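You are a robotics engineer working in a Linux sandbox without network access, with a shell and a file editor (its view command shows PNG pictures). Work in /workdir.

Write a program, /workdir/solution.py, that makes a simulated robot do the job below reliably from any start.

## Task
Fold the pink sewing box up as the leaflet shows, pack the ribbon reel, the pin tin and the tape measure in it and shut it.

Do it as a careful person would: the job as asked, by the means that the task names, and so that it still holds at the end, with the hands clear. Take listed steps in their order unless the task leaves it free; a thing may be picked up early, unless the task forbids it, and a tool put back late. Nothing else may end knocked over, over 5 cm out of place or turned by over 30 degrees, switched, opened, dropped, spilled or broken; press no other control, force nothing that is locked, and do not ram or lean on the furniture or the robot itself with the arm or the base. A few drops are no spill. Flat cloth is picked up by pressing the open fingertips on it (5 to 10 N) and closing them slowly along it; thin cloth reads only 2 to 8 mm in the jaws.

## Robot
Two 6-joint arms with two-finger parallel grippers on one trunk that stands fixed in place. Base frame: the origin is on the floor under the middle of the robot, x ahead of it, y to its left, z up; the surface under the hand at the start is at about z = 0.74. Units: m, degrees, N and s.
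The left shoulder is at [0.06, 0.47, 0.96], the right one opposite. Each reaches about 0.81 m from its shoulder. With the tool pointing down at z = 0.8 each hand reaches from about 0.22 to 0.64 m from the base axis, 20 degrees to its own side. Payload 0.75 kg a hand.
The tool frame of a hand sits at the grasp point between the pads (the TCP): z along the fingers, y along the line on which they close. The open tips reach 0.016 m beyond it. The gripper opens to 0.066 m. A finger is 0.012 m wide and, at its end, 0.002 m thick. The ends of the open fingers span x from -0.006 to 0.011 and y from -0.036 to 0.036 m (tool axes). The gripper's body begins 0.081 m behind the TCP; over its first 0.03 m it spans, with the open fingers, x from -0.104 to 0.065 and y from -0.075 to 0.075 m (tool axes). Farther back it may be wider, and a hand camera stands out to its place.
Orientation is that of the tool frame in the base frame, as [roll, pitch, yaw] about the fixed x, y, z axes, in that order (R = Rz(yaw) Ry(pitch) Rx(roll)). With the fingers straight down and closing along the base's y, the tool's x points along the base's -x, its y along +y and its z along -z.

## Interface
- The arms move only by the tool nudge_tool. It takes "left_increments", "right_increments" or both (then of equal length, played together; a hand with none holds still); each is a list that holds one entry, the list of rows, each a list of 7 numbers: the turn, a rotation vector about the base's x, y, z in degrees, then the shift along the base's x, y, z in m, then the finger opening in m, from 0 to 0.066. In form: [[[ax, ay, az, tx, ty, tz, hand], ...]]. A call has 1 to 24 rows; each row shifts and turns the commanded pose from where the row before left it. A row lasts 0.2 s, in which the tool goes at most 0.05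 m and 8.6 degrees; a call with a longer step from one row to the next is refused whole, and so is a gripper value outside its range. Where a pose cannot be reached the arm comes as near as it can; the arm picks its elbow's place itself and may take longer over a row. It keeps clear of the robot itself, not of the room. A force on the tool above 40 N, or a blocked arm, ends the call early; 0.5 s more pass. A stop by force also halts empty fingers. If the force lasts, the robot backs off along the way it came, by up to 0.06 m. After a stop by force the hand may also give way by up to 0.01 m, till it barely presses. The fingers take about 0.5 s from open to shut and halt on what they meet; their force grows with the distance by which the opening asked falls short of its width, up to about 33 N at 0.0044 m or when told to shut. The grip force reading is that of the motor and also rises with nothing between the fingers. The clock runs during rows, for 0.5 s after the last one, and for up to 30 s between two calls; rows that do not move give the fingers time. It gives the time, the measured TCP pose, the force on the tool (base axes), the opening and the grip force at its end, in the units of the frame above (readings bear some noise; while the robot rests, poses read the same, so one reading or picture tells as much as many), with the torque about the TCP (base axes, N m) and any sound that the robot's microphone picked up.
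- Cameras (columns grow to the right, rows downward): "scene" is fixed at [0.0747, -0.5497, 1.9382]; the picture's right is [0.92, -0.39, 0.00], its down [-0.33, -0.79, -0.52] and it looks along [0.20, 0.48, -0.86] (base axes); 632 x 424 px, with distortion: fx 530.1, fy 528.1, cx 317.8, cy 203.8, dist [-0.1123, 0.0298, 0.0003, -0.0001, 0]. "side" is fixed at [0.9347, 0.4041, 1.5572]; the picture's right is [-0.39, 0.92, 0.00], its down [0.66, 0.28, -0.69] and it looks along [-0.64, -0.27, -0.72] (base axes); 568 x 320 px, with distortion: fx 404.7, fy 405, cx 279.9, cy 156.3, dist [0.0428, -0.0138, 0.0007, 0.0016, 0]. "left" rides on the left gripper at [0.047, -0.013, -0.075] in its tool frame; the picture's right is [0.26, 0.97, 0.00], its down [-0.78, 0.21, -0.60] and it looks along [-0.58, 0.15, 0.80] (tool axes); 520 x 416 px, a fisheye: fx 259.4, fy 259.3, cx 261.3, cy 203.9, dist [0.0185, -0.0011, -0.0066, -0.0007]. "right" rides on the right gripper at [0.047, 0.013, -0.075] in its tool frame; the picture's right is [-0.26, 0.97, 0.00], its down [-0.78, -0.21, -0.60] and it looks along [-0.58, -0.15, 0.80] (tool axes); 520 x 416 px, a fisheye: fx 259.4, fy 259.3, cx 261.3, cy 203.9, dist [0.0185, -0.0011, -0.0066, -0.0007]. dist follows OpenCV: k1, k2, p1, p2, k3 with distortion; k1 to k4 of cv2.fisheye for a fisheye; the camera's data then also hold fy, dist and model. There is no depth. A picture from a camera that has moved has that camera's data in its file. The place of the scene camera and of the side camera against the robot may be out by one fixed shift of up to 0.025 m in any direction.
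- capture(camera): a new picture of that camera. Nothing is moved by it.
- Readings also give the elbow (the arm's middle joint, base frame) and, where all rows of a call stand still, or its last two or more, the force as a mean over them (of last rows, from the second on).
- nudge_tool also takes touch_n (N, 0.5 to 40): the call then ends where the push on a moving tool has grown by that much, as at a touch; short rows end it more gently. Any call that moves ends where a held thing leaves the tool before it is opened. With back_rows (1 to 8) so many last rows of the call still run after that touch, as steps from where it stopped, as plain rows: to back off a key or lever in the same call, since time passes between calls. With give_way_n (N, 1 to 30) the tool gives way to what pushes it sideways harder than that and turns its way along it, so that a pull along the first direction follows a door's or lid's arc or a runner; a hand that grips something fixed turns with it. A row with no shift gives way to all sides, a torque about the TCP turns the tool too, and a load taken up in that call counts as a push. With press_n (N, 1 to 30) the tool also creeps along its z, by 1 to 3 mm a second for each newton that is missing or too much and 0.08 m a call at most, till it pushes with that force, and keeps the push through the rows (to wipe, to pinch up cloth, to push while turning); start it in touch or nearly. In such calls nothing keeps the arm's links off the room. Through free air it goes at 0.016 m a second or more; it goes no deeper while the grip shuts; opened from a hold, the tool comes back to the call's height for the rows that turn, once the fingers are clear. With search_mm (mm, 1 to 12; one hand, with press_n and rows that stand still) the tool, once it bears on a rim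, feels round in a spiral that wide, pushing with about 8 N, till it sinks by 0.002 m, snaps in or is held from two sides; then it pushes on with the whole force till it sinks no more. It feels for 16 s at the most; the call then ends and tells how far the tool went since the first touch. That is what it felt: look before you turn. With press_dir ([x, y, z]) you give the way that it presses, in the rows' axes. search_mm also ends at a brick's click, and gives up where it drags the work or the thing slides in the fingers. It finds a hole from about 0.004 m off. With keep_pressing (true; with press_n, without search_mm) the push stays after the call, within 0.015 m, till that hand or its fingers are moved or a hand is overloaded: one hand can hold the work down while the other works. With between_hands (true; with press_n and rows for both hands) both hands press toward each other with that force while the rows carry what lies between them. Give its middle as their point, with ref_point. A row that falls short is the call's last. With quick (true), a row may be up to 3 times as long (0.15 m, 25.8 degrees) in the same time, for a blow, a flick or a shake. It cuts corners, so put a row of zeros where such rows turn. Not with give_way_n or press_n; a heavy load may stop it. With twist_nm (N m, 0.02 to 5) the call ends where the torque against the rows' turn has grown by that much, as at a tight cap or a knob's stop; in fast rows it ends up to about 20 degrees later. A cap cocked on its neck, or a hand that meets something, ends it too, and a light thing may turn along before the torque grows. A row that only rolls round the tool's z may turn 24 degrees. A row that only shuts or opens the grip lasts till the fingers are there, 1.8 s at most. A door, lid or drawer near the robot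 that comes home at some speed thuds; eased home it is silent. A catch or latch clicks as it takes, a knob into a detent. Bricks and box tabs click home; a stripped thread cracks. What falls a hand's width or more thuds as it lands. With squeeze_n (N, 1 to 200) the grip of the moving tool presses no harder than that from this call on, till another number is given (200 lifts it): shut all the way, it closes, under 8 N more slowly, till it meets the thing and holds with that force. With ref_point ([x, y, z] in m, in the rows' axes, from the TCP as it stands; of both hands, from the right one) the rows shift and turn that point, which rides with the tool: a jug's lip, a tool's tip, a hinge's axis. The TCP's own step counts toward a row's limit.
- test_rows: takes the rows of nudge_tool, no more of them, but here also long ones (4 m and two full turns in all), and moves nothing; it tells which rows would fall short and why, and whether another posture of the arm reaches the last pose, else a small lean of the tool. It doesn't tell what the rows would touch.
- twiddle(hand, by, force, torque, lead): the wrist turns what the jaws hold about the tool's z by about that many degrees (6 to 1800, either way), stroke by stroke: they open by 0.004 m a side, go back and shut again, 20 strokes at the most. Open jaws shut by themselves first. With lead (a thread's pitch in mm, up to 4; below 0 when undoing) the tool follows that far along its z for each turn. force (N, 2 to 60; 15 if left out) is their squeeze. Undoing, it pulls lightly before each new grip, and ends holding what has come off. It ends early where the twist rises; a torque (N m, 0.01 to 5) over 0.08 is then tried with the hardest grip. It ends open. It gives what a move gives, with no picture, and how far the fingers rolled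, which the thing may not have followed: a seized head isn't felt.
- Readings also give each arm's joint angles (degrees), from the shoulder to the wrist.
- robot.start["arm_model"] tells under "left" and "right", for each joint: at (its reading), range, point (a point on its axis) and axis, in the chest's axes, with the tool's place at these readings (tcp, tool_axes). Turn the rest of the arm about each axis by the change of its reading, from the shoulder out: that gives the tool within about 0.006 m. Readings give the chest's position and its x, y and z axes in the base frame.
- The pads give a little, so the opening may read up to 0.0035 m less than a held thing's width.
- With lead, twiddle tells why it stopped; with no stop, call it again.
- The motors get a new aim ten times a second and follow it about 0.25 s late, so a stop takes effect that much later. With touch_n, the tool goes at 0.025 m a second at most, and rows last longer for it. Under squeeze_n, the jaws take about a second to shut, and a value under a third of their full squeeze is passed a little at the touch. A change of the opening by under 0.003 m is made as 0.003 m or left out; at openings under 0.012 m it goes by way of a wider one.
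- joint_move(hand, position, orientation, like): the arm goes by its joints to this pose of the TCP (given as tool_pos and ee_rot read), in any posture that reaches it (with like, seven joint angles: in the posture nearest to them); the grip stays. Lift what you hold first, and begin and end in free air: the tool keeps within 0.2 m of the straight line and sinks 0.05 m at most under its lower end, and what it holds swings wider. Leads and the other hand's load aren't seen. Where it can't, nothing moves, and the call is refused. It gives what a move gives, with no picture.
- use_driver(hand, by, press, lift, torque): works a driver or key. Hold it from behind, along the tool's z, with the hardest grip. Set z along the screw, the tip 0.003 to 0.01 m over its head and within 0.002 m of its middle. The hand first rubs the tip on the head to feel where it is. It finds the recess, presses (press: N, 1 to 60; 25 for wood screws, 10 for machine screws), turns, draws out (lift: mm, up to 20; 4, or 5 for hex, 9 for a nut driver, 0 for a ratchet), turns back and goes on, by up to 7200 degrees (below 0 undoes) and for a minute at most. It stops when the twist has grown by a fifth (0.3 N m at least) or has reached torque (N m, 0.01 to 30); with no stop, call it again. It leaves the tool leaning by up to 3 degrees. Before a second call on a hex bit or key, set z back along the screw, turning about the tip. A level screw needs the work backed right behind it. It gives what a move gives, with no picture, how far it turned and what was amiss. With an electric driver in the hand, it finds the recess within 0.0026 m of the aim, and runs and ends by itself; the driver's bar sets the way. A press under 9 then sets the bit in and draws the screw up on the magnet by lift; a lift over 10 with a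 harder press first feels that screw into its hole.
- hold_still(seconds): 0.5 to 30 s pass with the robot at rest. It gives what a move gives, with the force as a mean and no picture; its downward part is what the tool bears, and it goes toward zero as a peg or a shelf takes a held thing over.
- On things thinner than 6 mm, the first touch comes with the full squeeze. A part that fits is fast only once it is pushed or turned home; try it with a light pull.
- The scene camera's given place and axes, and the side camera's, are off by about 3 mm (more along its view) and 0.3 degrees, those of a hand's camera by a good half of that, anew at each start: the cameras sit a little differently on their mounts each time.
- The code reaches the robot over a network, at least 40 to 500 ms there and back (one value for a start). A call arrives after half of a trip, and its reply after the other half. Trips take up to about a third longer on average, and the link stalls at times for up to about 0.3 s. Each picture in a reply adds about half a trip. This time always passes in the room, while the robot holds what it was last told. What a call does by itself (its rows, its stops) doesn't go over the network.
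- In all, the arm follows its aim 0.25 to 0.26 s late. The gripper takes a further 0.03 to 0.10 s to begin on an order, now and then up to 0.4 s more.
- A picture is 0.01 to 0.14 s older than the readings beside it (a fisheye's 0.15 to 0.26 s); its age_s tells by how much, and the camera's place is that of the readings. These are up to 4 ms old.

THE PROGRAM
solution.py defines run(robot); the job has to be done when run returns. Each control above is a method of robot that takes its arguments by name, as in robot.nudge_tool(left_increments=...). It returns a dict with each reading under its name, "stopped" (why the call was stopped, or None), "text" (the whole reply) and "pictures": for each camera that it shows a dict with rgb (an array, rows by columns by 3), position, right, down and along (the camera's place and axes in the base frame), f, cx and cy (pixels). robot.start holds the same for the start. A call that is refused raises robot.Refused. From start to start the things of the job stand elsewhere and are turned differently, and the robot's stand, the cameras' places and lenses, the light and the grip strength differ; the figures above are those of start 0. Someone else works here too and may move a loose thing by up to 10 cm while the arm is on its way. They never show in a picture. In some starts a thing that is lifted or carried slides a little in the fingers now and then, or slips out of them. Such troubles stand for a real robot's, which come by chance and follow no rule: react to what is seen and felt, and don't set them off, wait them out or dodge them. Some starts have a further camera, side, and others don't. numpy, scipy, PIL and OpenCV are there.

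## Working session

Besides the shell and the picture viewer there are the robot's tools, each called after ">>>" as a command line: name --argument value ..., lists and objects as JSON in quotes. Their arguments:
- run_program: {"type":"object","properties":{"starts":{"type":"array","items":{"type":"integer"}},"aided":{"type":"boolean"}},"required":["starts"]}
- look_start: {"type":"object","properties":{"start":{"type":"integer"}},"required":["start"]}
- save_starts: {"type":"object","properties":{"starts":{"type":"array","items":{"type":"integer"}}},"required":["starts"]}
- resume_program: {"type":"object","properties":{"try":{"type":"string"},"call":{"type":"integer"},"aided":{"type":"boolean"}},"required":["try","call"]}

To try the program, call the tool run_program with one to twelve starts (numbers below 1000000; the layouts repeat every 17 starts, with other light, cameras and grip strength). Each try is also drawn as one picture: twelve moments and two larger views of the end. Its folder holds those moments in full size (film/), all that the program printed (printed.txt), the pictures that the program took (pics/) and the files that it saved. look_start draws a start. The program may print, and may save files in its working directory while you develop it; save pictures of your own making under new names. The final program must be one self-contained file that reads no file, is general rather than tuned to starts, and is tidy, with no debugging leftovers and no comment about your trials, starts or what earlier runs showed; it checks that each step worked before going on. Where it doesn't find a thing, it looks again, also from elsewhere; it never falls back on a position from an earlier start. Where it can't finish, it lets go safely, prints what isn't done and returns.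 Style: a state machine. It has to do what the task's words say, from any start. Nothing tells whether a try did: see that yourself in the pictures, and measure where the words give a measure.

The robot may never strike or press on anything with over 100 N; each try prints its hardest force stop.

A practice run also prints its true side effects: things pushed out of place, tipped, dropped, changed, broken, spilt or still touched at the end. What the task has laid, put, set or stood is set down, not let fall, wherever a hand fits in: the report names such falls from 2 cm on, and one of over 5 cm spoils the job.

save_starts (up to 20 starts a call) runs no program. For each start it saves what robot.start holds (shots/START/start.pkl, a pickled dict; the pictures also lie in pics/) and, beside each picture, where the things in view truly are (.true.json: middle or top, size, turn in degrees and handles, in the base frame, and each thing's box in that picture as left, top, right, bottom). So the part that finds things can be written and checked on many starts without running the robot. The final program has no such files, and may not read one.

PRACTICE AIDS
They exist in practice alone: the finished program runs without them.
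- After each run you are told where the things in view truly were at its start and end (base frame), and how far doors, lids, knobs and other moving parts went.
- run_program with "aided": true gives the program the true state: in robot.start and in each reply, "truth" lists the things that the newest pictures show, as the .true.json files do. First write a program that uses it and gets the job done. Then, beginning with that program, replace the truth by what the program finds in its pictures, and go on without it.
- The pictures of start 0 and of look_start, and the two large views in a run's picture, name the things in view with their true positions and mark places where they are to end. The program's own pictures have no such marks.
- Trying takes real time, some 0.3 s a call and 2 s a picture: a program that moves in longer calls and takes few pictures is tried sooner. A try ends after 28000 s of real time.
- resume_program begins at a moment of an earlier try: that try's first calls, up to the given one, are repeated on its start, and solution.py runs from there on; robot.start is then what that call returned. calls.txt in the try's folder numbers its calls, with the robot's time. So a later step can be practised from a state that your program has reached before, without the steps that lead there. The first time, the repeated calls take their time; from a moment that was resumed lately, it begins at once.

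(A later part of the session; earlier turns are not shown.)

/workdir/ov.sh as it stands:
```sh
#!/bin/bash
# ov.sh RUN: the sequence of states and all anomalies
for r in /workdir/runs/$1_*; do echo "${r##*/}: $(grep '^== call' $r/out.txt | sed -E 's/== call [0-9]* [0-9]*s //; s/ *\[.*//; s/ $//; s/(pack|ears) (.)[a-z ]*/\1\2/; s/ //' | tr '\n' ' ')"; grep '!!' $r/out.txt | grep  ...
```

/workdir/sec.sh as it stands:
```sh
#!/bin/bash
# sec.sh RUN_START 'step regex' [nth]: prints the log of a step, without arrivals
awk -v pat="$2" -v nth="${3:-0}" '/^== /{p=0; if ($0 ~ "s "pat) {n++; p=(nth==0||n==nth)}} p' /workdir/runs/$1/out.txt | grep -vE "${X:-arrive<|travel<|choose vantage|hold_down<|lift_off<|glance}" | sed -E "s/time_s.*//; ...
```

>>> run_program --starts '[305,302,356,363]' --aided true

```text
start 305: the program ran to its end; ended at 1031 s after 596 calls; force stops 0; side effects: none; picture: runs/060_start305/film.png
truly, at the start (base frame, m): pink sewing box middle [0.5, 0.267, 0.741], turned -9.0 degrees; ribbon reel middle [0.505, -0.165, 0.753], turned -133.0 degrees; pink sewing box inside top [0.5, 0.268, 0.743], turned -9.0 degrees; pin tin middle [0.434, -0.118, 0.753], turned -119.0 degrees; tape measure middle [0.362, -0.074, 0.753], turned -113.0 degrees; pink sewing box left side middle [0.385, 0.284, 0.741], turned to 0.0 degrees (shut 90.0, open 0.0); notions tray middle [0.434, -0.118, 0.744], turned -123.0 degrees; pink sewing box left front ear middle [0.367, 0.163, 0.741], turned to -0.0 degrees (shut 90.0, open 0.0); pink sewing box left back ear middle [0.403, 0.403, 0.741], turned to 0.0 degrees (shut 90.0, open 0.0); pink sewing box front wall middle [0.482, 0.147, 0.741], turned to -0.0 degrees (shut 90.0, open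 0.0); pink sewing box wall top middle [0.478, 0.119, 0.741], turned to -0.0 degrees (shut 90.0, open 0.0); pink sewing box inner wall middle [0.474, 0.092, 0.741], turned to 0.0 degrees (shut 90.0, open 0.0); pink sewing box back wall middle [0.518, 0.386, 0.741], turned to -0.0 degrees (shut 90.0, open 0.0); pink sewing box right side middle [0.615, 0.249, 0.741], turned to 0.0 degrees (shut 90.0, open 0.0); pink sewing box right front ear middle [0.597, 0.128, 0.741], turned to -0.0 degrees (shut 90.0, open 0.0); pink sewing box left lid wing middle [0.431, 0.52, 0.741], turned to 0.0 degrees (shut 90.0, open 0.0)
truly, at the end (base frame, m): pink sewing box middle [0.4, 0.127, 0.741], turned 11.0 degrees; pink sewing box inside top [0.4, 0.128, 0.743], turned 11.0 degrees; notions tray middle [0.431, -0.116, 0.744], turned -124.0 degrees; pink sewing box lid middle [0.399, 0.133, 0.787], turned to 93.0 degrees (shut 90.0, open 0.0); pink sewing box wall top middle [0.418, 0.035, 0.791], turned to 87.1 degrees (shut 90.0, open 0.0); pink sewing box left lid wing middle [0.314, 0.113, 0.768], turned to 87.9 degrees (shut 90.0, open 0.0); pink sewing box left side middle [0.31, 0.109, 0.766], turned to 89.5 degrees (shut 90.0, open 0.0); pink sewing box front wall middle [0.419, 0.032, 0.766], turned to 89.4 degrees (shut 90.0, open 0.0); pink sewing box inner wall middle [0.417, 0.039, 0.767], turned to 92.0 degrees (shut 90.0, open 0.0); pink sewing box left back ear middle [0.32, 0.206, 0.766], turned to 89.5 degrees (shut 90.0, open 0.0); pink sewing box back wall middle [0.382, 0.222, 0.766], turned to 89.0 degrees (shut 90.0, open 0.0); pink sewing box right side middle [0.49, 0.144, 0.766], turned to 89.8 degrees (shut 90.0, open 0.0)
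truly, parts that move: pink sewing box left side turns from 90 (shut) to 0 (open) degrees: 0 at the start, 0 to 140.8 on the way, 89.5 at the end; pink sewing box left front ear turns from 90 (shut) to 0 (open) degrees: -0 at the start, -13 to 145 on the way, 89.6 at the end; pink sewing box left back ear turns from 90 (shut) to 0 (open) degrees: 0 at the start, -13 to 153.7 on the way, 89.5 at the end; pink sewing box front wall turns from 90 (shut) to 0 (open) degrees: -0 at the start, -0 to 91.2 on the way, 89.4 at the end; pink sewing box wall top turns from 90 (shut) to 0 (open) degrees: -0 at the start, -0 to 97.8 on the way, 87.1 at the end; pink sewing box inner wall turns from 90 (shut) to 0 (open) degrees: 0 at the start, 0 to 109.1 on the way, 92 at the end; pink sewing box back wall turns from 90 (shut) to 0 (open) degrees: -0 at the start, -2.3 to 90.5 on the way, 89 at the end; pink sewing box right side turns from 90 (shut) to 0 (open) degrees: 0 at the start, 0 to 145.8 on the way, 89.8 at the end
The box is folded, packed and shut.

start 302: the program ran to its end; ended at 950 s after 526 calls; force stops 0; side effects: none; picture: runs/060_start302/film.png
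truly, at the start (base frame, m): pink sewing box middle [0.35, 0.156, 0.741], turned 28.0 degrees; ribbon reel middle [0.476, -0.2, 0.753], turned -51.0 degrees; pink sewing box inside top [0.349, 0.158, 0.743], turned 28.0 degrees; pin tin middle [0.42, -0.264, 0.753], turned -37.0 degrees; tape measure middle [0.367, -0.33, 0.753], turned -31.0 degrees; pink sewing box front wall middle [0.407, 0.049, 0.741], turned to -0.0 degrees (shut 90.0, open 0.0); pink sewing box left side middle [0.247, 0.102, 0.741], turned to 0.0 degrees (shut 90.0, open 0.0); pink sewing box wall top middle [0.42, 0.025, 0.741], turned to -0.0 degrees (shut 90.0, open 0.0); pink sewing box left front ear middle [0.305, -0.006, 0.741], turned to -0.0 degrees (shut 90.0, open 0.0); pink sewing box inner wall middle [0.433, 0.0, 0.741], turned to 0.0 degrees (shut 90.0, open 0.0); pink sewing box right side middle [0.452, 0.211, 0.741], turned to 0.0 degrees (shut 90.0, open 0.0); pink sewing box right front ear middle [0.51, 0.103, 0.741], turned to -0.0 degrees (shut 90.0, open 0.0); pink sewing box back wall middle [0.293, 0.263, 0.741], turned to -0.0 degrees (shut 90.0, open 0.0); pink sewing box left back ear middle [0.191, 0.208, 0.741], turned to 0.0 degrees (shut 90.0, open 0.0); pink sewing box right back ear middle [0.395, 0.317, 0.741], turned to 0.0 degrees (shut 90.0, open 0.0); notions tray middle [0.42, -0.264, 0.744], turned -41.0 degrees
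truly, at the end (base frame, m): pink sewing box inside top [0.381, 0.048, 0.743], turned 9.0 degrees; notions tray middle [0.42, -0.264, 0.744], turned -41.0 degrees; pink sewing box lid middle [0.381, 0.051, 0.787], turned to 91.9 degrees (shut 90.0, open 0.0); pink sewing box left lid wing middle [0.294, 0.035, 0.768], turned to 87.9 degrees (shut 90.0, open 0.0); pink sewing box wall top middle [0.396, -0.046, 0.791], turned to 80.7 degrees (shut 90.0, open 0.0); pink sewing box left side middle [0.291, 0.033, 0.766], turned to 89.4 degrees (shut 90.0, open 0.0); pink sewing box back wall middle [0.367, 0.142, 0.766], turned to 90.2 degrees (shut 90.0, open 0.0); pink sewing box inner wall middle [0.395, -0.042, 0.767], turned to 98.3 degrees (shut 90.0, open 0.0); pink sewing box front wall middle [0.396, -0.049, 0.766], turned to 89.5 degrees (shut 90.0, open 0.0); pink sewing box right lid wing middle [0.468, 0.062, 0.768], turned to 87.9 degrees (shut 90.0, open 0.0); pink sewing box right side middle [0.472, 0.06, 0.766], turned to 89.5 degrees (shut 90.0, open 0.0); red test lead middle [0.733, -0.26, 0.758]; blue test lead middle [0.74, -0.28, 0.754]; black test lead middle [0.737, -0.341, 0.758]; yellow test lead middle [0.74, -0.239, 0.753]; sewing box leaflet middle [0.693, 0.181, 0.873], turned -103.0 degrees
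truly, parts that move: pink sewing box front wall turns from 90 (shut) to 0 (open) degrees: -0 at the start, -0 to 90.3 on the way, 89.5 at the end; pink sewing box left side turns from 90 (shut) to 0 (open) degrees: 0 at the start, 0 to 144 on the way, 89.4 at the end; pink sewing box wall top turns from 90 (shut) to 0 (open) degrees: -0 at the start, -0 to 96.9 on the way, 80.7 at the end; pink sewing box left front ear turns from 90 (shut) to 0 (open) degrees: -0 at the start, -22.1 to 143.5 on the way, 89.6 at the end; pink sewing box inner wall turns from 90 (shut) to 0 (open) degrees: 0 at the start, 0 to 109.3 on the way, 98.3 at the end; pink sewing box right side turns from 90 (shut) to 0 (open) degrees: 0 at the start, 0 to 143.4 on the way, 89.5 at the end; pink sewing box right front ear turns from 90 (shut) to 0 (open) degrees: -0 at the start, -20.2 to 140.4 on the way, 89.6 at the end; pink sewing box back wall turns from 90 (shut) to 0 (open) degrees: -0 at the start, -2.4 to 90.5 on the way, 90.2 at the end
The box is folded, packed and shut.

start 356: the program ran to its end; ended at 999 s after 580 calls; force stops 0; side effects: none; picture: runs/060_start356/film.png
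truly, at the start (base frame, m): pink sewing box middle [0.5, 0.267, 0.741], turned -9.0 degrees; ribbon reel middle [0.505, -0.165, 0.753], turned -133.0 degrees; pink sewing box inside top [0.5, 0.268, 0.743], turned -9.0 degrees; pin tin middle [0.434, -0.118, 0.753], turned -119.0 degrees; tape measure middle [0.362, -0.074, 0.753], turned -113.0 degrees; pink sewing box left side middle [0.385, 0.284, 0.741], turned to 0.0 degrees (shut 90.0, open 0.0); pink sewing box left back ear middle [0.403, 0.403, 0.741], turned to 0.0 degrees (shut 90.0, open 0.0); pink sewing box back wall middle [0.518, 0.387, 0.741], turned to -0.0 degrees (shut 90.0, open 0.0); pink sewing box left front ear middle [0.367, 0.163, 0.741], turned to -0.0 degrees (shut 90.0, open 0.0); notions tray middle [0.434, -0.118, 0.744], turned -123.0 degrees; pink sewing box front wall middle [0.482, 0.147, 0.741], turned to -0.0 degrees (shut 90.0, open 0.0); pink sewing box left lid wing middle [0.431, 0.52, 0.741], turned to 0.0 degrees (shut 90.0, open 0.0); pink sewing box right side middle [0.615, 0.249, 0.741], turned to 0.0 degrees (shut 90.0, open 0.0); pink sewing box wall top middle [0.478, 0.119, 0.741], turned to -0.0 degrees (shut 90.0, open 0.0); pink sewing box lid middle [0.535, 0.501, 0.741], turned to 0.0 degrees (shut 90.0, open 0.0); pink sewing box right back ear middle [0.633, 0.369, 0.741], turned to 0.0 degrees (shut 90.0, open 0.0)
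truly, at the end (base frame, m): pink sewing box middle [0.419, 0.124, 0.741], turned 9.0 degrees; pink sewing box inside top [0.419, 0.126, 0.743], turned 9.0 degrees; notions tray middle [0.432, -0.117, 0.744], turned -123.0 degrees; pink sewing box lid middle [0.418, 0.13, 0.787], turned to 93.3 degrees (shut 90.0, open 0.0); pink sewing box wall top middle [0.435, 0.032, 0.791], turned to 83.5 degrees (shut 90.0, open 0.0); pink sewing box left lid wing middle [0.332, 0.113, 0.768], turned to 87.9 degrees (shut 90.0, open 0.0); pink sewing box left side middle [0.329, 0.109, 0.766], turned to 89.5 degrees (shut 90.0, open 0.0); pink sewing box front wall middle [0.435, 0.029, 0.766], turned to 89.4 degrees (shut 90.0, open 0.0); pink sewing box inner wall middle [0.434, 0.036, 0.767], turned to 95.6 degrees (shut 90.0, open 0.0); pink sewing box lid flap middle [0.433, 0.04, 0.764], turned to 86.6 degrees (shut 90.0, open 0.0); pink sewing box left back ear middle [0.341, 0.206, 0.766], turned to 89.5 degrees (shut 90.0, open 0.0); pink sewing box back wall middle [0.403, 0.22, 0.766], turned to 88.7 degrees (shut 90.0, open 0.0); pink sewing box right side middle [0.51, 0.139, 0.766], turned to 89.9 degrees (shut 90.0, open 0.0)
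truly, parts that move: pink sewing box left side turns from 90 (shut) to 0 (open) degrees: 0 at the start, 0 to 138.7 on the way, 89.5 at the end; pink sewing box left back ear turns from 90 (shut) to 0 (open) degrees: 0 at the start, -8.6 to 155.1 on the way, 89.5 at the end; pink sewing box back wall turns from 90 (shut) to 0 (open) degrees: -0 at the start, -2.4 to 90.6 on the way, 88.7 at the end; pink sewing box left front ear turns from 90 (shut) to 0 (open) degrees: -0 at the start, -8.6 to 143.7 on the way, 89.6 at the end; pink sewing box front wall turns from 90 (shut) to 0 (open) degrees: -0 at the start, -0 to 90.5 on the way, 89.4 at the end; pink sewing box left lid wing turns from 90 (shut) to 0 (open) degrees: 0 at the start, 0 to 147.7 on the way, 87.9 at the end; pink sewing box right side turns from 90 (shut) to 0 (open) degrees: 0 at the start, 0 to 147.3 on the way, 89.9 at the end; pink sewing box wall top turns from 90 (shut) to 0 (open) degrees: -0 at the start, -0 to 99.3 on the way, 83.5 at the end
The box is folded, packed and shut.

start 363: the program ran to its end; ended at 865 s after 526 calls; force stops 0; side effects: notions tray was pushed out of place; picture: runs/060_start363/film.png
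truly, at the start (base frame, m): pink sewing box middle [0.477, 0.201, 0.741], turned -2.0 degrees; ribbon reel middle [0.358, -0.129, 0.753], turned 55.0 degrees; pink sewing box inside top [0.477, 0.203, 0.743], turned -2.0 degrees; pin tin middle [0.435, -0.164, 0.753], turned 69.0 degrees; tape measure middle [0.513, -0.197, 0.753], turned 75.0 degrees; pink sewing box left side middle [0.361, 0.206, 0.741], turned to 0.0 degrees (shut 90.0, open 0.0); pink sewing box left back ear middle [0.366, 0.327, 0.741], turned to 0.0 degrees (shut 90.0, open 0.0); pink sewing box back wall middle [0.482, 0.323, 0.741], turned to -0.0 degrees (shut 90.0, open 0.0); pink sewing box left front ear middle [0.357, 0.084, 0.741], turned to -0.0 degrees (shut 90.0, open 0.0); pink sewing box front wall middle [0.473, 0.08, 0.741], turned to -0.0 degrees (shut 90.0, open 0.0); notions tray middle [0.435, -0.164, 0.744], turned 65.0 degrees; pink sewing box wall top middle [0.472, 0.052, 0.741], turned to -0.0 degrees (shut 90.0, open 0.0); pink sewing box right side middle [0.593, 0.197, 0.741], turned to 0.0 degrees (shut 90.0, open 0.0); pink sewing box left lid wing middle [0.38, 0.446, 0.741], turned to 0.0 degrees (shut 90.0, open 0.0); pink sewing box right back ear middle [0.598, 0.318, 0.741], turned to 0.0 degrees (shut 90.0, open 0.0); pink sewing box inner wall middle [0.471, 0.025, 0.741], turned to 0.0 degrees (shut 90.0, open 0.0)
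truly, at the end (base frame, m): pink sewing box middle [0.415, 0.053, 0.741], turned 12.0 degrees; ribbon reel middle [0.358, -0.198, 0.753], turned 55.0 degrees; pink sewing box inside top [0.414, 0.054, 0.743], turned 12.0 degrees; pin tin middle [0.435, -0.234, 0.753], turned 69.0 degrees; tape measure middle [0.513, -0.267, 0.753], turned 75.0 degrees; pink sewing box lid flap middle [0.355, 0.334, 0.905], turned to -16.3 degrees (shut 90.0, open 0.0); notions tray middle [0.435, -0.234, 0.744], turned 65.0 degrees; pink sewing box left lid wing middle [0.288, 0.222, 0.849], turned to 86.3 degrees (shut 90.0, open 0.0); pink sewing box lid middle [0.372, 0.251, 0.833], turned to 7.4 degrees (shut 90.0, open 0.0); pink sewing box right lid wing middle [0.461, 0.259, 0.849], turned to 86.7 degrees (shut 90.0, open 0.0); pink sewing box wall top middle [0.434, -0.039, 0.791], turned to 81.8 degrees (shut 90.0, open 0.0); pink sewing box front wall middle [0.435, -0.042, 0.766], turned to 89.5 degrees (shut 90.0, open 0.0); pink sewing box inner wall middle [0.433, -0.035, 0.767], turned to 97.2 degrees (shut 90.0, open 0.0); pink sewing box back wall middle [0.39, 0.167, 0.756], turned to 35.8 degrees (shut 90.0, open 0.0); pink sewing box left back ear middle [0.332, 0.131, 0.767], turned to 88.4 degrees (shut 90.0, open 0.0); pink sewing box right back ear middle [0.458, 0.157, 0.766], turned to 90.9 degrees (shut 90.0, open 0.0)
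truly, parts that move: pink sewing box left side turns from 90 (shut) to 0 (open) degrees: 0 at the start, 0 to 144 on the way, 88.9 at the end; pink sewing box left back ear turns from 90 (shut) to 0 (open) degrees: 0 at the start, -22 to 150.7 on the way, 88.4 at the end; pink sewing box back wall turns from 90 (shut) to 0 (open) degrees: -0 at the start, -2.3 to 90.5 on the way, 35.8 at the end; pink sewing box left front ear turns from 90 (shut) to 0 (open) degrees: -0 at the start, -22 to 148.2 on the way, 89.6 at the end; pink sewing box front wall turns from 90 (shut) to 0 (open) degrees: -0 at the start, -0 to 90.5 on the way, 89.5 at the end; pink sewing box wall top turns from 90 (shut) to 0 (open) degrees: -0 at the start, -0 to 97.9 on the way, 81.8 at the end; pink sewing box right side turns from 90 (shut) to 0 (open) degrees: 0 at the start, 0 to 145.8 on the way, 89.6 at the end; pink sewing box left lid wing turns from 90 (shut) to 0 (open) degrees: 0 at the start, -0.3 to 147.5 on the way, 86.3 at the end
wing: the left hand missed the card
wing: the left hand missed the card
wing: the left hand missed the card
Not finished. This step and those after it are not done: wing -1
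```

```bash
cd /workdir && cp final_v1.py solution.py; ./ov.sh 060; for s in 305 356 363; do X='travel|arrive|vantage' ./sec.sh 060_start$s 'clear|press_lid'; done
```

```text
060_start302: calibrate survey slide slide crease-1 slide crease1 side1 slide side-1 slide slide earsb earsf square1 kink front knee slide slide wrap back wing1 wing-1 flap packr packp packt shut 
060_start305: calibrate survey drag slide slide slide crease-1 slide crease1 side1 slide side-1 slide earsb earsf square1 kink front knee slide slide slide wrap back wing1 wing-1 flap packr packp packt shut press_lid press_lid clear drag 
060_start356: calibrate survey drag slide slide crease-1 slide slide crease1 side1 slide side-1 slide earsb earsf square1 square-1 kink front knee slide slide wrap back wing1 wing-1 flap packr packp packt shut clear press_lid drag 
   choose plan_carry<pack:1648 right [-168 32 -10 46 235] 2 things 
   choose plan_carry<pack:1652 right [-168 32 -10 46 235] 2 things 
060_start363: calibrate survey drag slide slide crease-1 slide slide crease1 side1 slide side-1 slide earsb earsb earsf square1 kink front knee slide slide wrap back wing1 wing-1 wing-1 recover wing-1 recover wing-1 recover recover 
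   !! FAULT wing -1 the left hand missed the card [1564, 1020]
   !! FAULT wing -1 the left hand missed the card [1564, 1020]
   !! FAULT wing -1 the left hand missed the card [1564, 1020]
== call 558 965s press_lid 
   choose press_lid:1784 left [10] 13 reach 
  562 976s press_lid:1787 |L [0 -58 50] e[-2 2 -7] F[3 -5 13] w19.4 ||
  563 978s lift_off<press_lid:1788 |L [4 -61 102] e[1 -2 2] F[-1 2 -6] w19.4 ||
  LOOK 26 v189 share 0.82  (408 61 11.5) d(-5 0 0.5) fr:91/89 to:92/87 in:90/92 ba:89/89 li:90/93 fl:90/87 s+:89/90 f+:90?90 b+:94?92 w+:88?88 s-:97/90 f-:91?90 b-:91?90 w-:98/88
== call 568 981s press_lid 
   choose press_lid:1784 left [10] 14 reach 
  571 992s press_lid:1787 |L [1 -56 50] e[-2 4 -7] F[6 -13 18] w19.4 ||
  572 994s lift_off<press_lid:1788 |L [1 -57 100] e[-1 2 0] F[0 2 -5] w19.4 ||
  LOOK 27 v193 share 0.81  (409 61 11.7) d(-4 0 0.7) fr:90/89 to:92/87 in:90/92 ba:89/89 li:91/93 fl:90?87 s+:90/90 f+:91?90 b+:94?92 w+:88?88 s-:99/90 f-:91?90 b-:91?90 w-:98/88
== call 577 996s clear [408.7 126.4  11.7]
   choose clear:1237 right [28] 21 reach 
  581 1008s clear:1240 |R [-2 -50 11] e[-2 1 -1] F[15 10 -6] w66.0 ||
  LOOK 28 v197 share 0.84  (395 127 11.0) d(-5 0 0.0) fr:94/89 to:91/87 in:90/92 ba:88/89 li:90/93 fl:90?87 s+:89/90 f+:91?90 b+:94?92 w+:88?88 s-:99/90 f-:90?90 b-:91?90 w-:98/88
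== call 552 951s clear [424.7 122.5  10.1]
   choose clear:1237 right [28] 15 reach 
  556 961s clear:1240 |R [0 -55 13] e[0 0 0] F[16 10 -6] w65.7 ||
  LOOK 26 v186 share 0.84  (414 122 9.6) d(-5 -2 0.6) fr:95/89 to:93/84 in:90/96 ba:88/89 li:92/92 fl:90/88 s+:92/90 f+:91?90 b+:94?92 w+:87?88 s-:95/89 f-:90?90 b-:90?90 w-:85/88
== call 562 966s press_lid 
   choose press_lid:1784 left [0] 25 reach 
  565 975s press_lid:1787 |L [-1 -51 52] e[-1 4 -8] F[9 -13 15] w20.5 ||
  566 977s lift_off<press_lid:1788 |L [1 -53 100] e[1 2 0] F[-1 2 -7] w20.5 || fl:87
  LOOK 27 v190 share 0.81  (414 122 9.6) d(-5 -2 0.6) fr:89/89 to:93/84 in:88/96 ba:88/89 li:93/93 fl:53/87 s+:92/90 f+:92?90 b+:94?92 w+:87?88 s-:95/90 f-:91?90 b-:90?90 w-:85/88
```

```bash
cd /workdir && W=230 ./sec.sh 060_start363 'back|wing|recover' | head -70; sed -n 401,479p src/d_job.py
```

```text
== call 216 316s ears back ear 
   choose ears:1348 left [0 12 20 90] 50 reach 
   choose ears:1348 left [0 12 160 90] 15 straight 
  229 338s ears:1357 |L [32 59 39] e[-2 4 -2] F[-12 8 3] w58.8 |R [0 -55 10] e[1 1 0] F[10 13 17] w39.6 || s+:84 b+:145
  231 347s ears:1360 |L [34 116 97] e[-2 4 -3] F[0 0 -6] w58.8 |R [0 -55 9] e[1 1 0] F[8 9 17] w39.6 || b+:85
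  234 356s ears:1357 |L [-33 57 43] e[1 2 2] F[-7 8 2] w58.8 |R [0 -55 9] e[1 1 0] F[8 9 18] w39.6 || b-:150
  236 365s ears:1360 |L [-37 114 100] e[0 2 0] F[-1 1 -6] w58.8 |R [0 -55 9] e[1 1 0] F[8 9 19] w39.6 || s-:82 b-:89
  LOOK 10 v93 share 0.74  (391 127 0.3) d(-7 1 0.3) s+:84/84 f+:-13/-12 b+:84/85 s-:84/82 f-:-8/-9 b-:89/89
== call 243 372s ears back ear 
   choose ears:1348 left [0 10 134 0] 47 straight 
  255 393s ears:1357 |L [73 60 36] e[1 0 1] F[-11 7 2] w0.0 |R [0 -56 9] e[0 0 1] F[0 0 20] w39.9 || b+:154
  257 402s ears:1360 |L [69 125 98] e[0 -1 -2] F[-1 0 -7] w0.0 |R [0 -56 9] e[0 0 1] F[-1 0 22] w39.9 || s+:81 b+:92
  LOOK 11 v100 share 0.74  (392 128 0.3) d(-7 2 0.3) s+:82/81 f+:-13/-12 b+:89/92 s-:84/82 f-:-8/-9 b-:88/89
== call 415 652s back 
   choose __init__<back:1525 left [[0 370] 36 20 90] 31 elbow 
  416 655s back:1529 |R [-3 -96 21] e[-1 -1 0] F[12 9 -2] w8.4 || box+[-1 -2 0] tilt6 ba:-2
  419 662s back:1531 |L [5 321 42] e[-1 2 -1] F[-6 3 5] w66.0 |R [-2 -99 22] e[0 -3 0] F[11 7 -1] w8.4 || box+[2 -3 -1] tilt6
  420 664s back:1532 |L [5 296 142] e[-1 -1 -1] F[1 1 -6] w66.0 |R [-2 -97 21] e[0 -3 0] F[-11 -11 14] w8.4 || li:14
  422 673s back:1534 |L [3 -17 268] e[-3 0 -1] F[-5 13 -3] w66.0 |R [-2 -96 21] e[0 -3 0] F[-9 -9 13] w8.4 || ba:90 li:23 fl:2
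  423 677s back:1535 |L [5 276 298] e[-1 1 -3] F[2 -2 -5] w66.0 |R [-2 -96 21] e[0 -3 0] F[-9 -8 14] w8.4 || ba:38 li:8
  LOOK 20 v154 share 0.68  (407 53 12.0) d(-7 -0 0.0) fr:89/90 to:89/81 in:92/99 ba:40/38 li:5/8 s+:92/90 f+:89?90 b+:92/91 s-:90/89 f-:92?90 b-:86/89
== call 428 681s wing 1 
   choose wing:1561 left [36 -1 6] 11 straight 
  431 690s wing:1563 |L [113 240 137] e[-1 0 -2] F[15 -4 -3] w50.1 |R [0 -93 21] e[0 -3 0] F[-8 -8 13] w8.4 ||
  432 690s wing:1563 |L [114 240 140] e[0 0 0] F[-1 0 -7] w50.1 |R [0 -93 21] e[0 -3 0] F[-10 -9 13] w8.4 ||
  433 692s grip_card<wing:1564 |L [114 241 140] e[0 0 1] F[-2 0 0] w1.8 |R [0 -93 21] e[0 -3 0] F[-9 -8 13] w8.4 ||
  435 701s wing:1570 |L [65 218 161] e[3 4 -1] F[11 -7 -2] w1.8 |R [0 -92 21] e[0 -2 0] F[-7 -8 12] w8.4 || ba:45 li:6 fl:-33 w+:148
  437 710s wing:1572 |L [89 228 198] e[1 1 -1] F[0 -1 -7] w20.4 |R [0 -92 21] e[0 -2 0] F[-8 -8 13] w8.4 || li:8 fl:-16 w+:87
  LOOK 21 v158 share 0.70  (406 54 11.9) d(-7 1 -0.1) fr:89/90 to:88/81 in:93/99 ba:35/38 li:10/8 fl:-20/-16 s+:92/90 f+:90?90 b+:92/91 w+:85?87 s-:90/89 f-:92?90 b-:88/89
== call 442 712s wing -1 
   choose wing:1561 left [6 -1 0] 18 roll 
  445 722s wing:1563 |L [-115 241 137] e[-1 0 -1] F[-6 5 0] w48.9 |R [0 -93 21] e[0 -2 0] F[-8 -7 12] w8.4 ||
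  446 723s wing:1563 |L [-114 241 137] e[0 0 0] F[0 0 -5] w48.9 |R [0 -93 21] e[0 -2 0] F[-9 -7 12] w8.4 ||
  447 724s grip_card<wing:1564 |L [-113 240 138] e[1 -1 0] F[7 0 1] w1.8 |R [0 -93 21] e[0 -2 0] F[-7 -8 13] w8.4 ||
  448 730s wing:1566 |L [-82 221 158] e[-1 0 1] F[-8 1 -2] w1.8 |R [1 -92 21] e[0 -2 0] F[-5 -6 12] w8.4 || w-:98
  449 735s wing:1567 |L [-102 224 155] e[0 -1 1] F[0 8 -2] w21.9 |R [1 -92 21] e[0 -2 0] F[-7 -6 12] w8.4 || w-:48
  450 736s wing:1567 |L [-103 225 154] e[0 0 0] F[2 -10 -2] w21.9 |R [1 -92 21] e[0 -2 0] F[-7 -8 13] w8.4 ||
  451 738s grip_card<wing:1568 |L [-102 224 154] e[0 -1 0] F[-3 7 0] w1.8 |R [0 -92 21] e[0 -1 0] F[-7 -5 13] w8.4 || w-:54
  452 743s wing:1570 |L [-61 231 148] e[1 0 1] F[-6 2 0] w1.8 |R [0 -92 20] e[0 -1 -1] F[-6 -5 12] w8.4 || box+[-1 2 0] fl:-29 w-:147
  454 753s wing:1572 |L [-87 226 195] e[1 -1 -2] F[-1 -2 -8] w19.8 |R [0 -91 20] e[0 -1 -1] F[-6 -6 13] w8.4 || fl:-16 w-:86
  LOOK 22 v162 share 0.72  (406 55 11.6) d(-7 0 -0.4) fr:90/90 to:89/81 in:92/99 ba:35/37 li:11?8 fl:-25/-16 s+:92/90 f+:90?90 b+:91/91 w+:86?87 s-:91/89 f-:91?90 b-:87/89 w-:-41/86
== call 459 758s wing -1 
   choose wing:1561 left [6 -1 0] 14 elbow 
  463 769s wing:1563 |L [-107 255 127] e[1 0 2] F[-6 5 2] w49.5 |R [1 -93 20] e[0 -1 -1] F[-6 -5 12] w8.4 ||
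  464 770s wing:1563 |L [-108 255 125] e[-1 0 0] F[2 1 4] w49.5 |R [1 -93 20] e[0 -1 -1] F[-5 -6 12] w8.4 ||
  465 772s grip_card<wing:1564 |L [-107 254 125] e[0 -1 1] F[-8 2 3] w0.0 |R [1 -93 20] e[0 -1 -1] F[-6 -5 11] w8.4 ||
   !! FAULT wing -1 the left hand missed the card [1564, 1020]
== call 465 772s recover 
  466 773s ease<let_go<recover:1797 |L [-107 254 125] e[0 0 0] F[-7 2 3] w0.0 |R [1 -93 20] e[0 -1 -1] F[-6 -5 12] w8.4 ||
  467 775s let_go<recover:1797 |L [-109 280 148] e[0 0 0] F[3 -2 -8] w19.8 |R [1 -93 20] e[0 -1 -1] F[-6 -5 12] w8.4 ||
  468 777s ease<let_go<recover:1797 |R [2 -93 21] e[1 0 1] F[-10 -10 4] w8.4 ||
  469 779s let_go<recover:1797 |R [-7 -93 98] e[-1 0 -2] F[-1 -1 -7] w28.5 ||
  LOOK 23 v166 share 0.75  (407 55 11.8) d(-6 0 -0.2) fr:89/90 to:89/81 in:93/98 ba:35/37 li:11/8 fl:-25/-16 s+:92?90 f+:90?90 b+:92/91 w+:86/87 s-:90?89 f-:89?90 b-:87/89 w-:-41/86
== call 475 786s wing -1 
   choose steady<wing:1542 right [15 0 -94] 36 things 
  478 794s steady<wing:1542 |R [5 -94 24] e[-1 0 0] F[3 2 4] w39.6 ||
  479 796s grip_card<steady<wing:1542 |R [6 -94 24] e[1 -1 0] F[-9 -10 3] w8.4 ||
  480 797s steady<wing:1542 |R [5 -95 24] e[-1 -1 0] F[3 3 1] w8.4 || box+[0 -2 0]
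   choose wing:1561 left [6 -1 0] 14 elbow 
  483 803s wing:1563 |L [-108 254 124] e[-1 -1 1] F[-6 4 2] w49.5 |R [5 -95 24] e[-1 -1 0] F[5 3 1] w8.4 ||
  484 804s wing:1563 |L [-108 255 124] e[-1 0 0] F[0 -3 5] w49.5 |R [5 -95 24] e[-1 -1 0] F[4 3 0] w8.4 ||
  485 806s grip_card<wing:1564 |L [-108 257 123] e[-1 1 -1] F[-6 2 -1] w0.0 |R [5 -95 24] e[-1 -1 0] F[4 3 0] w8.4 ||
   !! FAULT wing -1 the left hand missed the card [1564, 1020]
== call 485 806s recover 
  486 807s ease<let_go<recover:1797 |L [-107 259 122] e[1 2 -1] F[-6 3 2] w0.0 |R [5 -95 24] e[-1 -1 0] F[4 2 0] w8.4 ||
  487 809s let_go<recover:1797 |L [-110 283 144] e[0 0 -2] F[1 -3 -9] w19.5 |R [4 -95 24] e[-1 -1 0] F[13 10 1] w8.4 ||
  488 810s ease<let_go<recover:1797 |R [4 -95 24] e[0 0 0] F[4 3 -6] w8.4 ||
  489 813s let_go<recover:1797 |R [-4 -95 99] e[1 -1 -1] F[0 -1 -6] w28.2 ||
  LOOK 24 v170 share 0.76  (406 52 11.7) d(-6 -1 -0.3) fr:89/90 to:87/81 in:95/98 ba:34/36 li:11/8 fl:-25/-16 s+:92?90 f+:88?90 b+:91/91 w+:86/87 s-:91?89 f-:89?90 b-:88/88 w-:-42/86
== call 495 819s wing -1 
    def back(self):
        """Tips the box so that a finger gets under the flap, and lifts lid and back wall upright."""
        width = 274
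        self.steady()
        edge = Edge(self, 'left', [(0, 370.5), (25, 370.5), (50, 370.5)], 90, 36,
                    [(15, 22), (-26, 22), (-80, 195), (-280, 255)], LID)
        (place, tool), pivot = self.arms['right'].pose(), self.box.at(0, -98, 0)
        tip = about(self.box.axes[:, 0], 7.5)
        self.move('right', dict(p=pivot + tip @ (place - pivot), R=tip @ tool, force=-3 * UP), turn=3, still=1)
        self.arrive('left', edge.at(14, 22), CLEAR + 0.04)
        edge.move(edge.at(-26, 22, step=0.01))
        self.rig.move({'left': [edge.ramp(width, angle, 20, 2, rows=3) for angle in (18, 24, 30)],
                       'right': [dict(p=place, R=tool, rows=7, force=-8 * UP)]})
        edge.move(*[edge.ramp(width, angle, 20, 1) for angle in np.linspace(40, 106, 8)], dict(rows=18))
        edge.move(*[edge.ramp(width, angle, 20, 0, step=0.035) for angle in (90, 75, 60, 45)],
                  edge.at(-55, 185, force=SLACK), edge.at(-70, 280))
        self.look({'back': 39, 'lid': 8})

    def wing(self, k):
        """Pinches a wing of the lid and twists it over, with a second grip if one cannot go all the way."""
        wing, slant, furthest = ('wing', k), 36, 151
        self.steady()
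        angles = self.box.angles
        begin = angles[wing]

        def pose(turn, flip, angle, lift=0, back=0, **more):
            box = self.box.folded({wing: angle, 'back': angles['back'] + lift})
            return box.pinch(wing, 114 * k, 296, -90 - k * turn, flip, back, **more)

        def twist(turn, flip, lift, first, last, **more):
            """The lid is lifted meanwhile, so that the wrist need not pass through its straight posture."""
            return [pose(turn, flip, angle, lift * np.clip((angle - begin) / 20, 0, 1), **more)
                    for angle in np.linspace(first, last, int(abs(last - first) / 16) + 2)]

        def poses(turn, flip, lift):
            return ([pose(turn, flip, begin, 0, back, gap=0.05) for back in (35, 0)]
                    + twist(turn, flip, lift, begin, 100, gap=0.01) + twist(slant, flip, lift, 55, furthest, gap=0.01))

        options = [(2 * (turn < slant) + 0.2 * (slant - turn) + 0.2 * abs(lift), turn, flip, lift)
                   for turn in range(0, slant + 1, 6) for flip in (1, -1) for lift in (0, 6, -6, 12, -12)]
        turn, flip, lift = self.room('left', skip=LID).choose(options, poses)
        self.arrive('left', pose(turn, flip, begin, 0, 35, gap=0.05))
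        self.go('left', pose(turn, flip, begin), step=0.015)
        self.grip_card('left')
        if turn < slant:
            self.move('left', *twist(turn, flip, lift, begin, 100), turn=7)
            self.go('left', pose(turn, flip, 80, lift), pose(turn, flip, 55), dict(gap=0.022, rows=2), pose(slant, flip, 55))
            self.grip_card('left')
            begin = 55
        self.move('left', *twist(slant, flip, lift, begin, 130), *twist(slant, flip, lift, 140, furthest, rows=4), turn=7)
        self.rig.wait(5)
        self.move('left', *twist(slant, flip, lift, furthest, 100), pose(slant, flip, 88),
                  dict(gap=0.02, rows=3), pose(slant, flip, 88, 0, 40), turn=8)
        self.look({wing: 86, 'flap': angles['flap'] - 5})

    def flap(self):
        """Pinches the flap and twists it over. It stays short of square, so that its spring holds the lid shut."""
        self.steady()
        angles, furthest = self.box.angles, 122

        def pose(flip, lowest, angle, part, back=0, **more):
            box = self.box.folded({'flap': angle, 'back': angles['back'] + part * (lowest - angles['back']),
                                   'lid': angles['lid'] + 3 * part})
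            return box.pinch('flap', 0, 354, -90, flip, back, **more)

        def twist(*grip, **more):
            return [pose(*grip, angles['flap'] + part * (furthest - angles['flap']), part, **more)
                    for part in np.linspace(0, 1, 9)]

        options = [(0.1 * abs(lowest - 22) + (flip > 0), flip, lowest) for lowest in range(10, 40, 4) for flip in (1, -1)]
        grip = self.room('left', skip=LID).choose(
            options, lambda *grip: [pose(*grip, angles['flap'], 0, 35, gap=0.05)] + twist(*grip, gap=0.01)[::2])
        self.arrive('left', pose(*grip, angles['flap'], 0, 35, gap=0.05))
        self.go('left', twist(*grip)[0], step=0.015)
        self.grip_card('left')
        self.move('left', *twist(*grip), dict(rows=15), turn=7)
        self.move('left', pose(*grip, 98, 0.5), pose(*grip, 72, 0), dict(gap=0.02, rows=3), pose(*grip, 72, 0, 35), turn=8)
        self.look({'flap': 70, 'back': angles['back']})
```

```bash
cd /workdir && sed -n 1,118p src/b_sight.py; sed -n 142,290p src/b_sight.py; ls dev
```

```text
# ---------------------------------------------------------------- pictures

CARD_TINT = np.array([0.23, 0.19])
WORKPLACE = np.mgrid[0.26:0.6:0.006, -0.36:0.6:0.006, TABLE:1].reshape(3, 1, -1).transpose(1, 2, 0)


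def sample(image, pixels):
    return cv2.remap(image, pixels.astype(np.float32), None, cv2.INTER_LINEAR)


def table_tint(tints, guess):
    """The table's tint, near the guess. Without one, it is the common tint that has the card's pink beside it."""
    if guess is None:
        tree, trials = cKDTree(tints), tints[::20]
        own, pink = (tree.query_ball_point(trials + step, reach, return_length=True)
                     for step, reach in ((0, 0.05), (CARD_TINT, 0.08)))
        guess = trials[np.argmax(own * (pink + len(tints) / 20))]
    for _ in range(2):
        guess = np.median([guess, *tints[np.linalg.norm(tints - guess, axis=1) < 0.06]], axis=0)
    return guess


class View:
    """A picture, its camera's pose, and how far that pose may be out (m, rad)."""

    def __init__(self, picture, white=None, pose=None, doubt=(0.015, 0.006)):
        self.lens, self.doubt = picture, np.repeat(doubt, 3)
        self.origin, self.axes = pose or self.stated_pose(picture)
        colour = cv2.GaussianBlur(np.asarray(picture['rgb'], np.float32), (0, 0), 0.7) + 3
        tint, pixels = np.log(colour[..., ::2] / colour[..., 1:2]), self.project(WORKPLACE)
        self.light, self.glare = colour.max(2), colour.min(2) > 190
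        self.white = table_tint(sample(tint, pixels)[np.abs(sample(self.light, pixels) - 160) < 90], white)
        # Colours are logarithms of ratios to green, with the table top as white.
        self.red, self.blue = (tint[..., k] - np.float32(self.white[k]) for k in (0, 1))
        clipped = (colour[..., 0] > 250) & (colour[..., 1] < 240)
        self.red[clipped] = np.maximum(self.red, np.abs(self.blue))[clipped]
        self.pink = self.red + self.blue
        self.clear = (cv2.dilate(self.light, np.ones((5, 5))) > 40).astype(np.float32)

    @staticmethod
    def stated_pose(picture):
        left, _, right = np.linalg.svd(np.column_stack([picture[key] for key in ('right', 'down', 'along')]))
        return np.array(picture['position'], float), left @ right

    def project(self, points, error=np.zeros(6)):
        lens, k = self.lens, self.lens['dist']
        x, y, z = np.moveaxis((points - self.origin - error[:3]) @ rotation(error[3:]) @ self.axes, -1, 0)
        radius = np.hypot(x, y) + 1e-12
        angle = np.arctan2(radius, z)
        if lens['model'] == 'fisheye':
            scale = angle * np.polyval([*k[3::-1], 1], np.minimum(angle, 1.3) ** 2) / radius
            x, y = x * scale, y * scale
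        else:
            scale = np.tan(np.minimum(angle, 1.3)) / radius
            x, y = x * scale, y * scale
            square = np.minimum(x * x + y * y, 1.2)
            scale = np.polyval([k[4], k[1], k[0], 1], square)
            x, y = (x * scale + 2 * k[2] * x * y + k[3] * (square + 2 * x * x),
                    y * scale + 2 * k[3] * x * y + k[2] * (square + 2 * y * y))
        return np.stack([lens['cx'] + lens['f'] * x, lens['cy'] + lens['fy'] * y], -1)

    def hide(self, arm, own):
        """Marks what an arm covers; of the arm that bears the camera, only the fingers are in view."""
        place, tool = arm.pose()
        body, *fingers = np.split(hand_cloud(dict(p=place, R=tool, gap=arm.gap)), [len(BODY), -len(FINGER)])
        parts = [finger[k:k + 12] for finger in fingers for k in range(0, len(FINGER) - 6, 6)]
        if not own:
            shoulder, elbow, wrist = chain(arm.hand, arm.q + arm.offset)[3][1:4]
            joints = np.vstack([np.linspace(shoulder, elbow, 10), np.linspace(elbow, wrist, 10)])
            parts += [body] + [joint + cage(*[(-26, 26)] * 3) * MM for joint in joints]
        for part in parts:
            if ((part - self.origin) @ self.axes[:, 2]).mean() > 0:
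                hull = cv2.convexHull(self.project(part).astype(np.int32))
                cv2.fillConvexPoly(self.clear, hull, 0)
                cv2.polylines(self.clear, [hull], True, 0, 5)

    def from_above(self, image, middle, reach, cell, height):
        """The image laid on a square of the level plane, zero where it is hidden; rows go along y."""
        ticks = np.arange(-round(reach / cell), round(reach / cell) + 1) * cell
        x, y = np.meshgrid(middle[0] + ticks, middle[1] + ticks)
        return sample(np.float32(image) * self.clear, self.project(np.stack([x, y, np.full_like(x, height)], -1)))

    def card(self):
        return np.where((self.pink > 0.22) & (self.blue > 0) & (self.red > 0), 1.0, -1.0) * (self.light > 50)

    def reel(self):
        return np.clip((-self.pink - 0.25) / 0.12, -1, 1) - 2 * (self.red > -0.08) * (self.pink < -0.25)

    def tin(self):
        return np.clip((np.minimum(self.blue - self.red, 2 * self.blue) - 0.55) / 0.15, -1, 1)

    def tape(self):
        return np.clip(np.minimum(self.red - 0.11, 0.01 - self.blue) / 0.08, -1, 1)

    def tray(self):
        grey = np.clip((self.blue - self.red - 0.14) / 0.06 - 5 * self.glare, -1, 1)
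        return np.maximum.reduce([grey, self.reel(), self.tape()])


def find_shape(score, outline, middle, cell, yaws, margin):
    """Where an outline (mm) best covers a map's positive cells: (share of a full match, x, y, yaw)."""
    outline, ring = np.array(outline) * MM / cell, int(margin * MM / cell)
    half, best = int(np.linalg.norm(outline, axis=1).max()) + ring + 2, (-np.inf,)
    for yaw in yaws:
        shape = np.zeros((2 * half + 1,) * 2, np.uint8)
        cv2.fillPoly(shape, [np.int32(np.round(16 * (outline @ about(UP, yaw)[:2, :2].T + half)))], 1, shift=4)
        kernel = np.float32(2.0 * shape - cv2.dilate(shape, cv2.getStructuringElement(2, (2 * ring + 1,) * 2)))
        match = cv2.filter2D(np.float32(score), -1, kernel, borderType=cv2.BORDER_CONSTANT) / np.abs(kernel).sum()
        peak = np.array(cv2.minMaxLoc(cv2.GaussianBlur(match, (0, 0), 0.004 / cell))[3])
        best = max(best, (float(match.max()), *(peak - len(score) // 2) * cell + middle[:2], yaw))
    return best


def disc(radius):
    return [radius * heading(angle)[:2] for angle in range(0, 360, 15)]


# name: its colour, its outline, the turns in which it looks different, the height at which it is seen, the least match

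def find_box(views, box, reach, swing):
    """A coarse search round the box's place for where it covers the pink: (share of a full match, box)."""
    middles = np.array([box.on(name, *SURFACE[name].mean(0)) for name in PANELS])
    solid = box.local(box.cloud()[::12]) * MM
    grid = np.mgrid[-0.2:0.2:0.02, -0.26:0.43:0.02, 0:1].reshape(3, -1).T
    apart = cKDTree(solid[:, :2]).query(grid[:, :2])[0] - (middles[:, 2].max() - TABLE) / 2
    points = np.vstack([solid, grid[(apart > 0.015) & (apart < 0.05)]])
    signs = np.where(np.arange(len(points)) < len(solid), 1, -1)
    maps, place = [np.float32(view.card()) * view.clear for view in views], box.place
    for cell, notch in ((0.03, 10), (0.008, 2.5), (0.003, 1)):
        ticks = np.arange(-round(reach / cell), round(reach / cell) + 1) * cell
        spots = np.array([(place[0] + x, place[1] + y, TABLE) for x in ticks for y in ticks])
        best = (-np.inf,)
        for yaw in place[2] + np.arange(-round(swing / notch), round(swing / notch) + 1) * notch:
            world = spots[:, None] + points @ about(UP, yaw).T
            votes = np.clip(sum(sample(image, view.project(world)) for image, view in zip(maps, views)), -1, 1)
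            match = votes @ signs / len(signs)
            best = max(best, (match.max(), *spots[match.argmax(), :2], yaw))
        place, reach, swing = best[1:], cell, notch
    return best[0], box.moved(place)


def rims(name, spacing=8):
    """Points along a panel's outline, each as (point, outward normal, the crease that it lies on or None)."""
    corners, found = np.array([(*corner, CARD / 2) for corner in PANELS[name][3]]), []
    creases = [other for other, panel in PANELS.items() if name in (other, panel[0]) and panel[0]]
    for a, b in zip(corners, np.roll(corners, -1, 0)):
        span = length(b - a)
        crease = [c for c in creases if all(abs((end[:2] - PANELS[c][1]) @ PANELS[c][2]) < 1 for end in (a, b))]
        for s in np.linspace(4, span - 4, int(span / spacing)):
            found.append((a + s * (b - a) / span, np.cross(b - a, UP) / span, crease[0] if crease else None))
    return found


class Outline:
    """The panels' edges, and the fit of the box to the edges in pictures."""

    def __init__(self):
        table = [(name, *rim) for name in PANELS for rim in rims(name)]
        self.points, self.normals = (np.array([row[k] for row in table]) for k in (1, 2))
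        self.creases = [row[3] for row in table]
        self.of = {name: np.array([row[0] == name for row in table]) for name in PANELS}
        self.moved_by = {name: np.array([name in lineage(row[0]) for row in table]) for name in PANELS}
        self.bounds = {name: np.unique(np.c_[self.normals, -(self.points * self.normals).sum(1)][own].round(2), axis=0)
                       for name, own in self.of.items()}

    def seen_from(self, box, eye):
        """The edges' points and normals, which of them the eye sees, and which have card behind them."""
        frames = {name: box.frame(name) for name in PANELS}
        points, normals, faces = (np.zeros_like(self.points) for _ in range(3))
        for name, (origin, axes) in frames.items():
            own = self.of[name]
            faces[own] = axes[:, 2] * np.sign((eye - origin) @ axes[:, 2])
            points[own] = origin + (self.points[own] @ axes.T + CARD / 2 * faces[own]) * MM
            normals[own] = self.normals[own] @ axes.T
        along = np.cross(normals, faces)
        outward = np.cross(points - eye, along)
        outward /= np.linalg.norm(outward, axis=1)[:, None]
        outward *= np.sign((outward * normals).sum(1))[:, None]
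        seen = np.array([crease is None or abs(box.angles[crease]) > 30 for crease in self.creases])
        backed = np.zeros_like(seen)
        for name, (origin, axes) in frames.items():
            start = (eye - origin) @ axes / MM
            rays = (np.stack([points - 0.002 * outward, points + 0.005 * outward]) - eye) @ axes / MM
            depth = (CARD / 2 - start[2]) / (rays[..., 2] + 1e-9)
            hits = start + depth[..., None] * rays
            inside = ((hits @ self.bounds[name][:, :3].T + self.bounds[name][:, 3]).max(-1) < 1.5) & (depth > 0)
            seen &= ~(inside[0] & (depth[0] < 1) & ~self.of[name])
            backed |= inside[1] & ~self.of[name]
        return points, along, outward, seen, backed

    def levers(self, box, points, free):
        """How each point moves with the box's x, y and yaw and with each free crease."""
        moves = [np.broadcast_to(axis, points.shape) for axis in np.eye(3)[:2]]
        moves.append(np.radians(np.cross(UP, points - box.origin)))
        for name in free:
            _, at, way, _ = PANELS[name]
            axis = box.frame(name)[1] @ [way[1], -way[0], 0]
            moves.append(np.radians(np.cross(axis, points - box.on(name, *at))) * self.moved_by[name][:, None])
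        return np.stack(moves, 1)

    def match(self, box, free, view, error, spread):
        """For the edges in view: their numbers, how their pixels move with the unknowns, and their misses."""
        points, along, outward, seen, backed = self.seen_from(box, view.origin + error[:3])
        pixels = view.project(points, error)
        seen = np.flatnonzero(seen & (sample(view.clear, pixels[None])[0] > 0.5))
        if len(seen) == 0:
            return seen, np.zeros((0, len(spread))), np.zeros(0)
        levers, points, pixels = self.levers(box, points, free)[seen], points[seen], pixels[seen]
        slope = np.stack([view.project(points + 1e-4 * axis, error) - pixels for axis in np.eye(3)], 2) / 1e-4
        across = np.einsum('nij,nj->ni', slope, along[seen])[:, ::-1] * [1, -1]
        across /= np.linalg.norm(across, axis=1)[:, None] + 1e-9
        across *= np.sign(np.einsum('ni,nij,nj->n', across, slope, outward[seen]))[:, None]
        gain = np.einsum('ni,nij->nj', across, slope)
        jacobian = np.c_[np.einsum('nkj,nj->nk', levers, gain), -gain, np.cross(gain, points - view.origin)]
        window = np.minimum(np.sqrt(jacobian ** 2 @ spread ** 2 + 1.5), 25)[:, None]
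        reach = int(2.5 * window.max()) + 4
        steps = np.arange(-2 * reach, 2 * reach + 1) / 2
        lines = pixels[:, None] + steps[:, None] * across[:, None]
        pink, light, clear = (sample(image, lines) for image in (view.pink, view.light, view.clear))
        inner, outer, steps = pink[:, :-10], pink[:, 10:], steps[5:-5]
        fade = pink[:, 3:-7] - pink[:, 7:-3]
        shade = np.abs(np.log((light[:, 3:-7] + 1) / (light[:, 7:-3] + 1)))
        edge = np.where(backed[seen, None], np.maximum(fade, 0.6 * shade * (np.abs(fade) < 0.1) * (outer > 0.2)),
                        fade * (outer < 0.2))
        edge *= (inner > 0.22) * (light[:, :-10] > 45) * clear[:, :-10] * clear[:, 10:]
        peak = (edge > 0.06) & (edge >= np.roll(edge, 1, 1)) & (edge >= np.roll(edge, -1, 1))
        merit = peak * np.minimum(edge, 0.2) * np.exp(-0.5 * (steps / window) ** 2)
        top, rows = merit.argmax(1), np.arange(len(seen))
        weight = np.maximum(edge - 0.6 * edge[rows, top][:, None], 0) * (np.abs(steps - steps[top][:, None]) < 2)
        miss = weight @ steps / (weight.sum(1) + 1e-9)
        return seen, jacobian, np.where(merit[rows, top] > 0.005, miss, np.inf)

    def fit(self, views, guess, free, doubt):
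        """Bends and moves the guess onto the pictures. free gives creases, and doubt the place, a leeway."""
        size = 3 + len(free)
        leeway = np.concatenate([doubt, list(free.values()), *[view.doubt for view in views]])
        change = np.zeros(len(leeway))
        for looseness in (1, 1, 0.7, 0.5, 0.35, 0.2, 0.1, 0.05, 0, 0):
            box = Box(guess.place + change[:3], guess.angles).folded(
                {name: guess.angles[name] + turn for name, turn in zip(free, change[3:])})
            normal, pull = np.diag(leeway ** -2.0), -change * leeway ** -2.0
            in_view, found = np.zeros((2, len(self.points)))
            for number, view in enumerate(views):
                own = np.r_[:size, size + 6 * number:size + 6 * number + 6]
                seen, jacobian, miss = self.match(box, free, view, change[own[size:]], looseness * leeway[own])
                in_view[seen] += 1
                found[seen] += np.abs(miss) < 2
                jacobian, miss = jacobian[np.isfinite(miss)], miss[np.isfinite(miss)]
                scale = 1 + 0.3 * looseness ** 2 * jacobian ** 2 @ leeway[own] ** 2
                weighted = jacobian.T / (1 + miss ** 2 / scale) / 4
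                normal[np.ix_(own, own)] += weighted @ jacobian
                pull[own] += weighted @ miss
            change += np.linalg.solve(normal, pull)
        return Fit(box, change[size:], normal[size:, size:], in_view, found, self.moved_by)


class Fit:
    """A fitted box, the cameras' errors with their weight, and how many edges were in view and were found."""

    def __init__(self, box, errors, weight, in_view, found, moved_by):
        self.box, self.errors, self.weight = box, errors, weight
        self.found, self.share = found.sum(), found.sum() / max(in_view.sum(), 1)
        self.merit = found.sum() - 0.3 * in_view.sum()
        self.doubtful = [name for name, own in moved_by.items() if found[own].sum() < 0.55 * in_view[own].sum() - 4]


class Cameras:
an10.py
an11.py
an12.py
an13.py
an2.py
an3.py
an4.py
an5.py
an6.py
an7.py
an8.py
an9.py
avg.npz
bias.py
bias2.py
cal.py
ctl.py
devrig.py
e1.py
e10.py
e11.py
e12.py
e13.py
e14.py
e15.py
e16.py
e17.py
e18.py
e19.py
e2.py
e20.py
e3.py
e4.py
e5.py
e6.py
e7.py
e8.py
e9.py
eartest.py
flap.py
fmap.py
fstat.py
harness.py
kin.py
kinlib.py
lib0.py
mock.py
mock2.py
mock_extra.py
model.py
only.py
only1.py
poses.pkl
remeasure.py
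sc.py
slides.py
steps.py
steps2.py
tp.py
util.py
vis0.py
vt.py
wb.py
wb2.py
```

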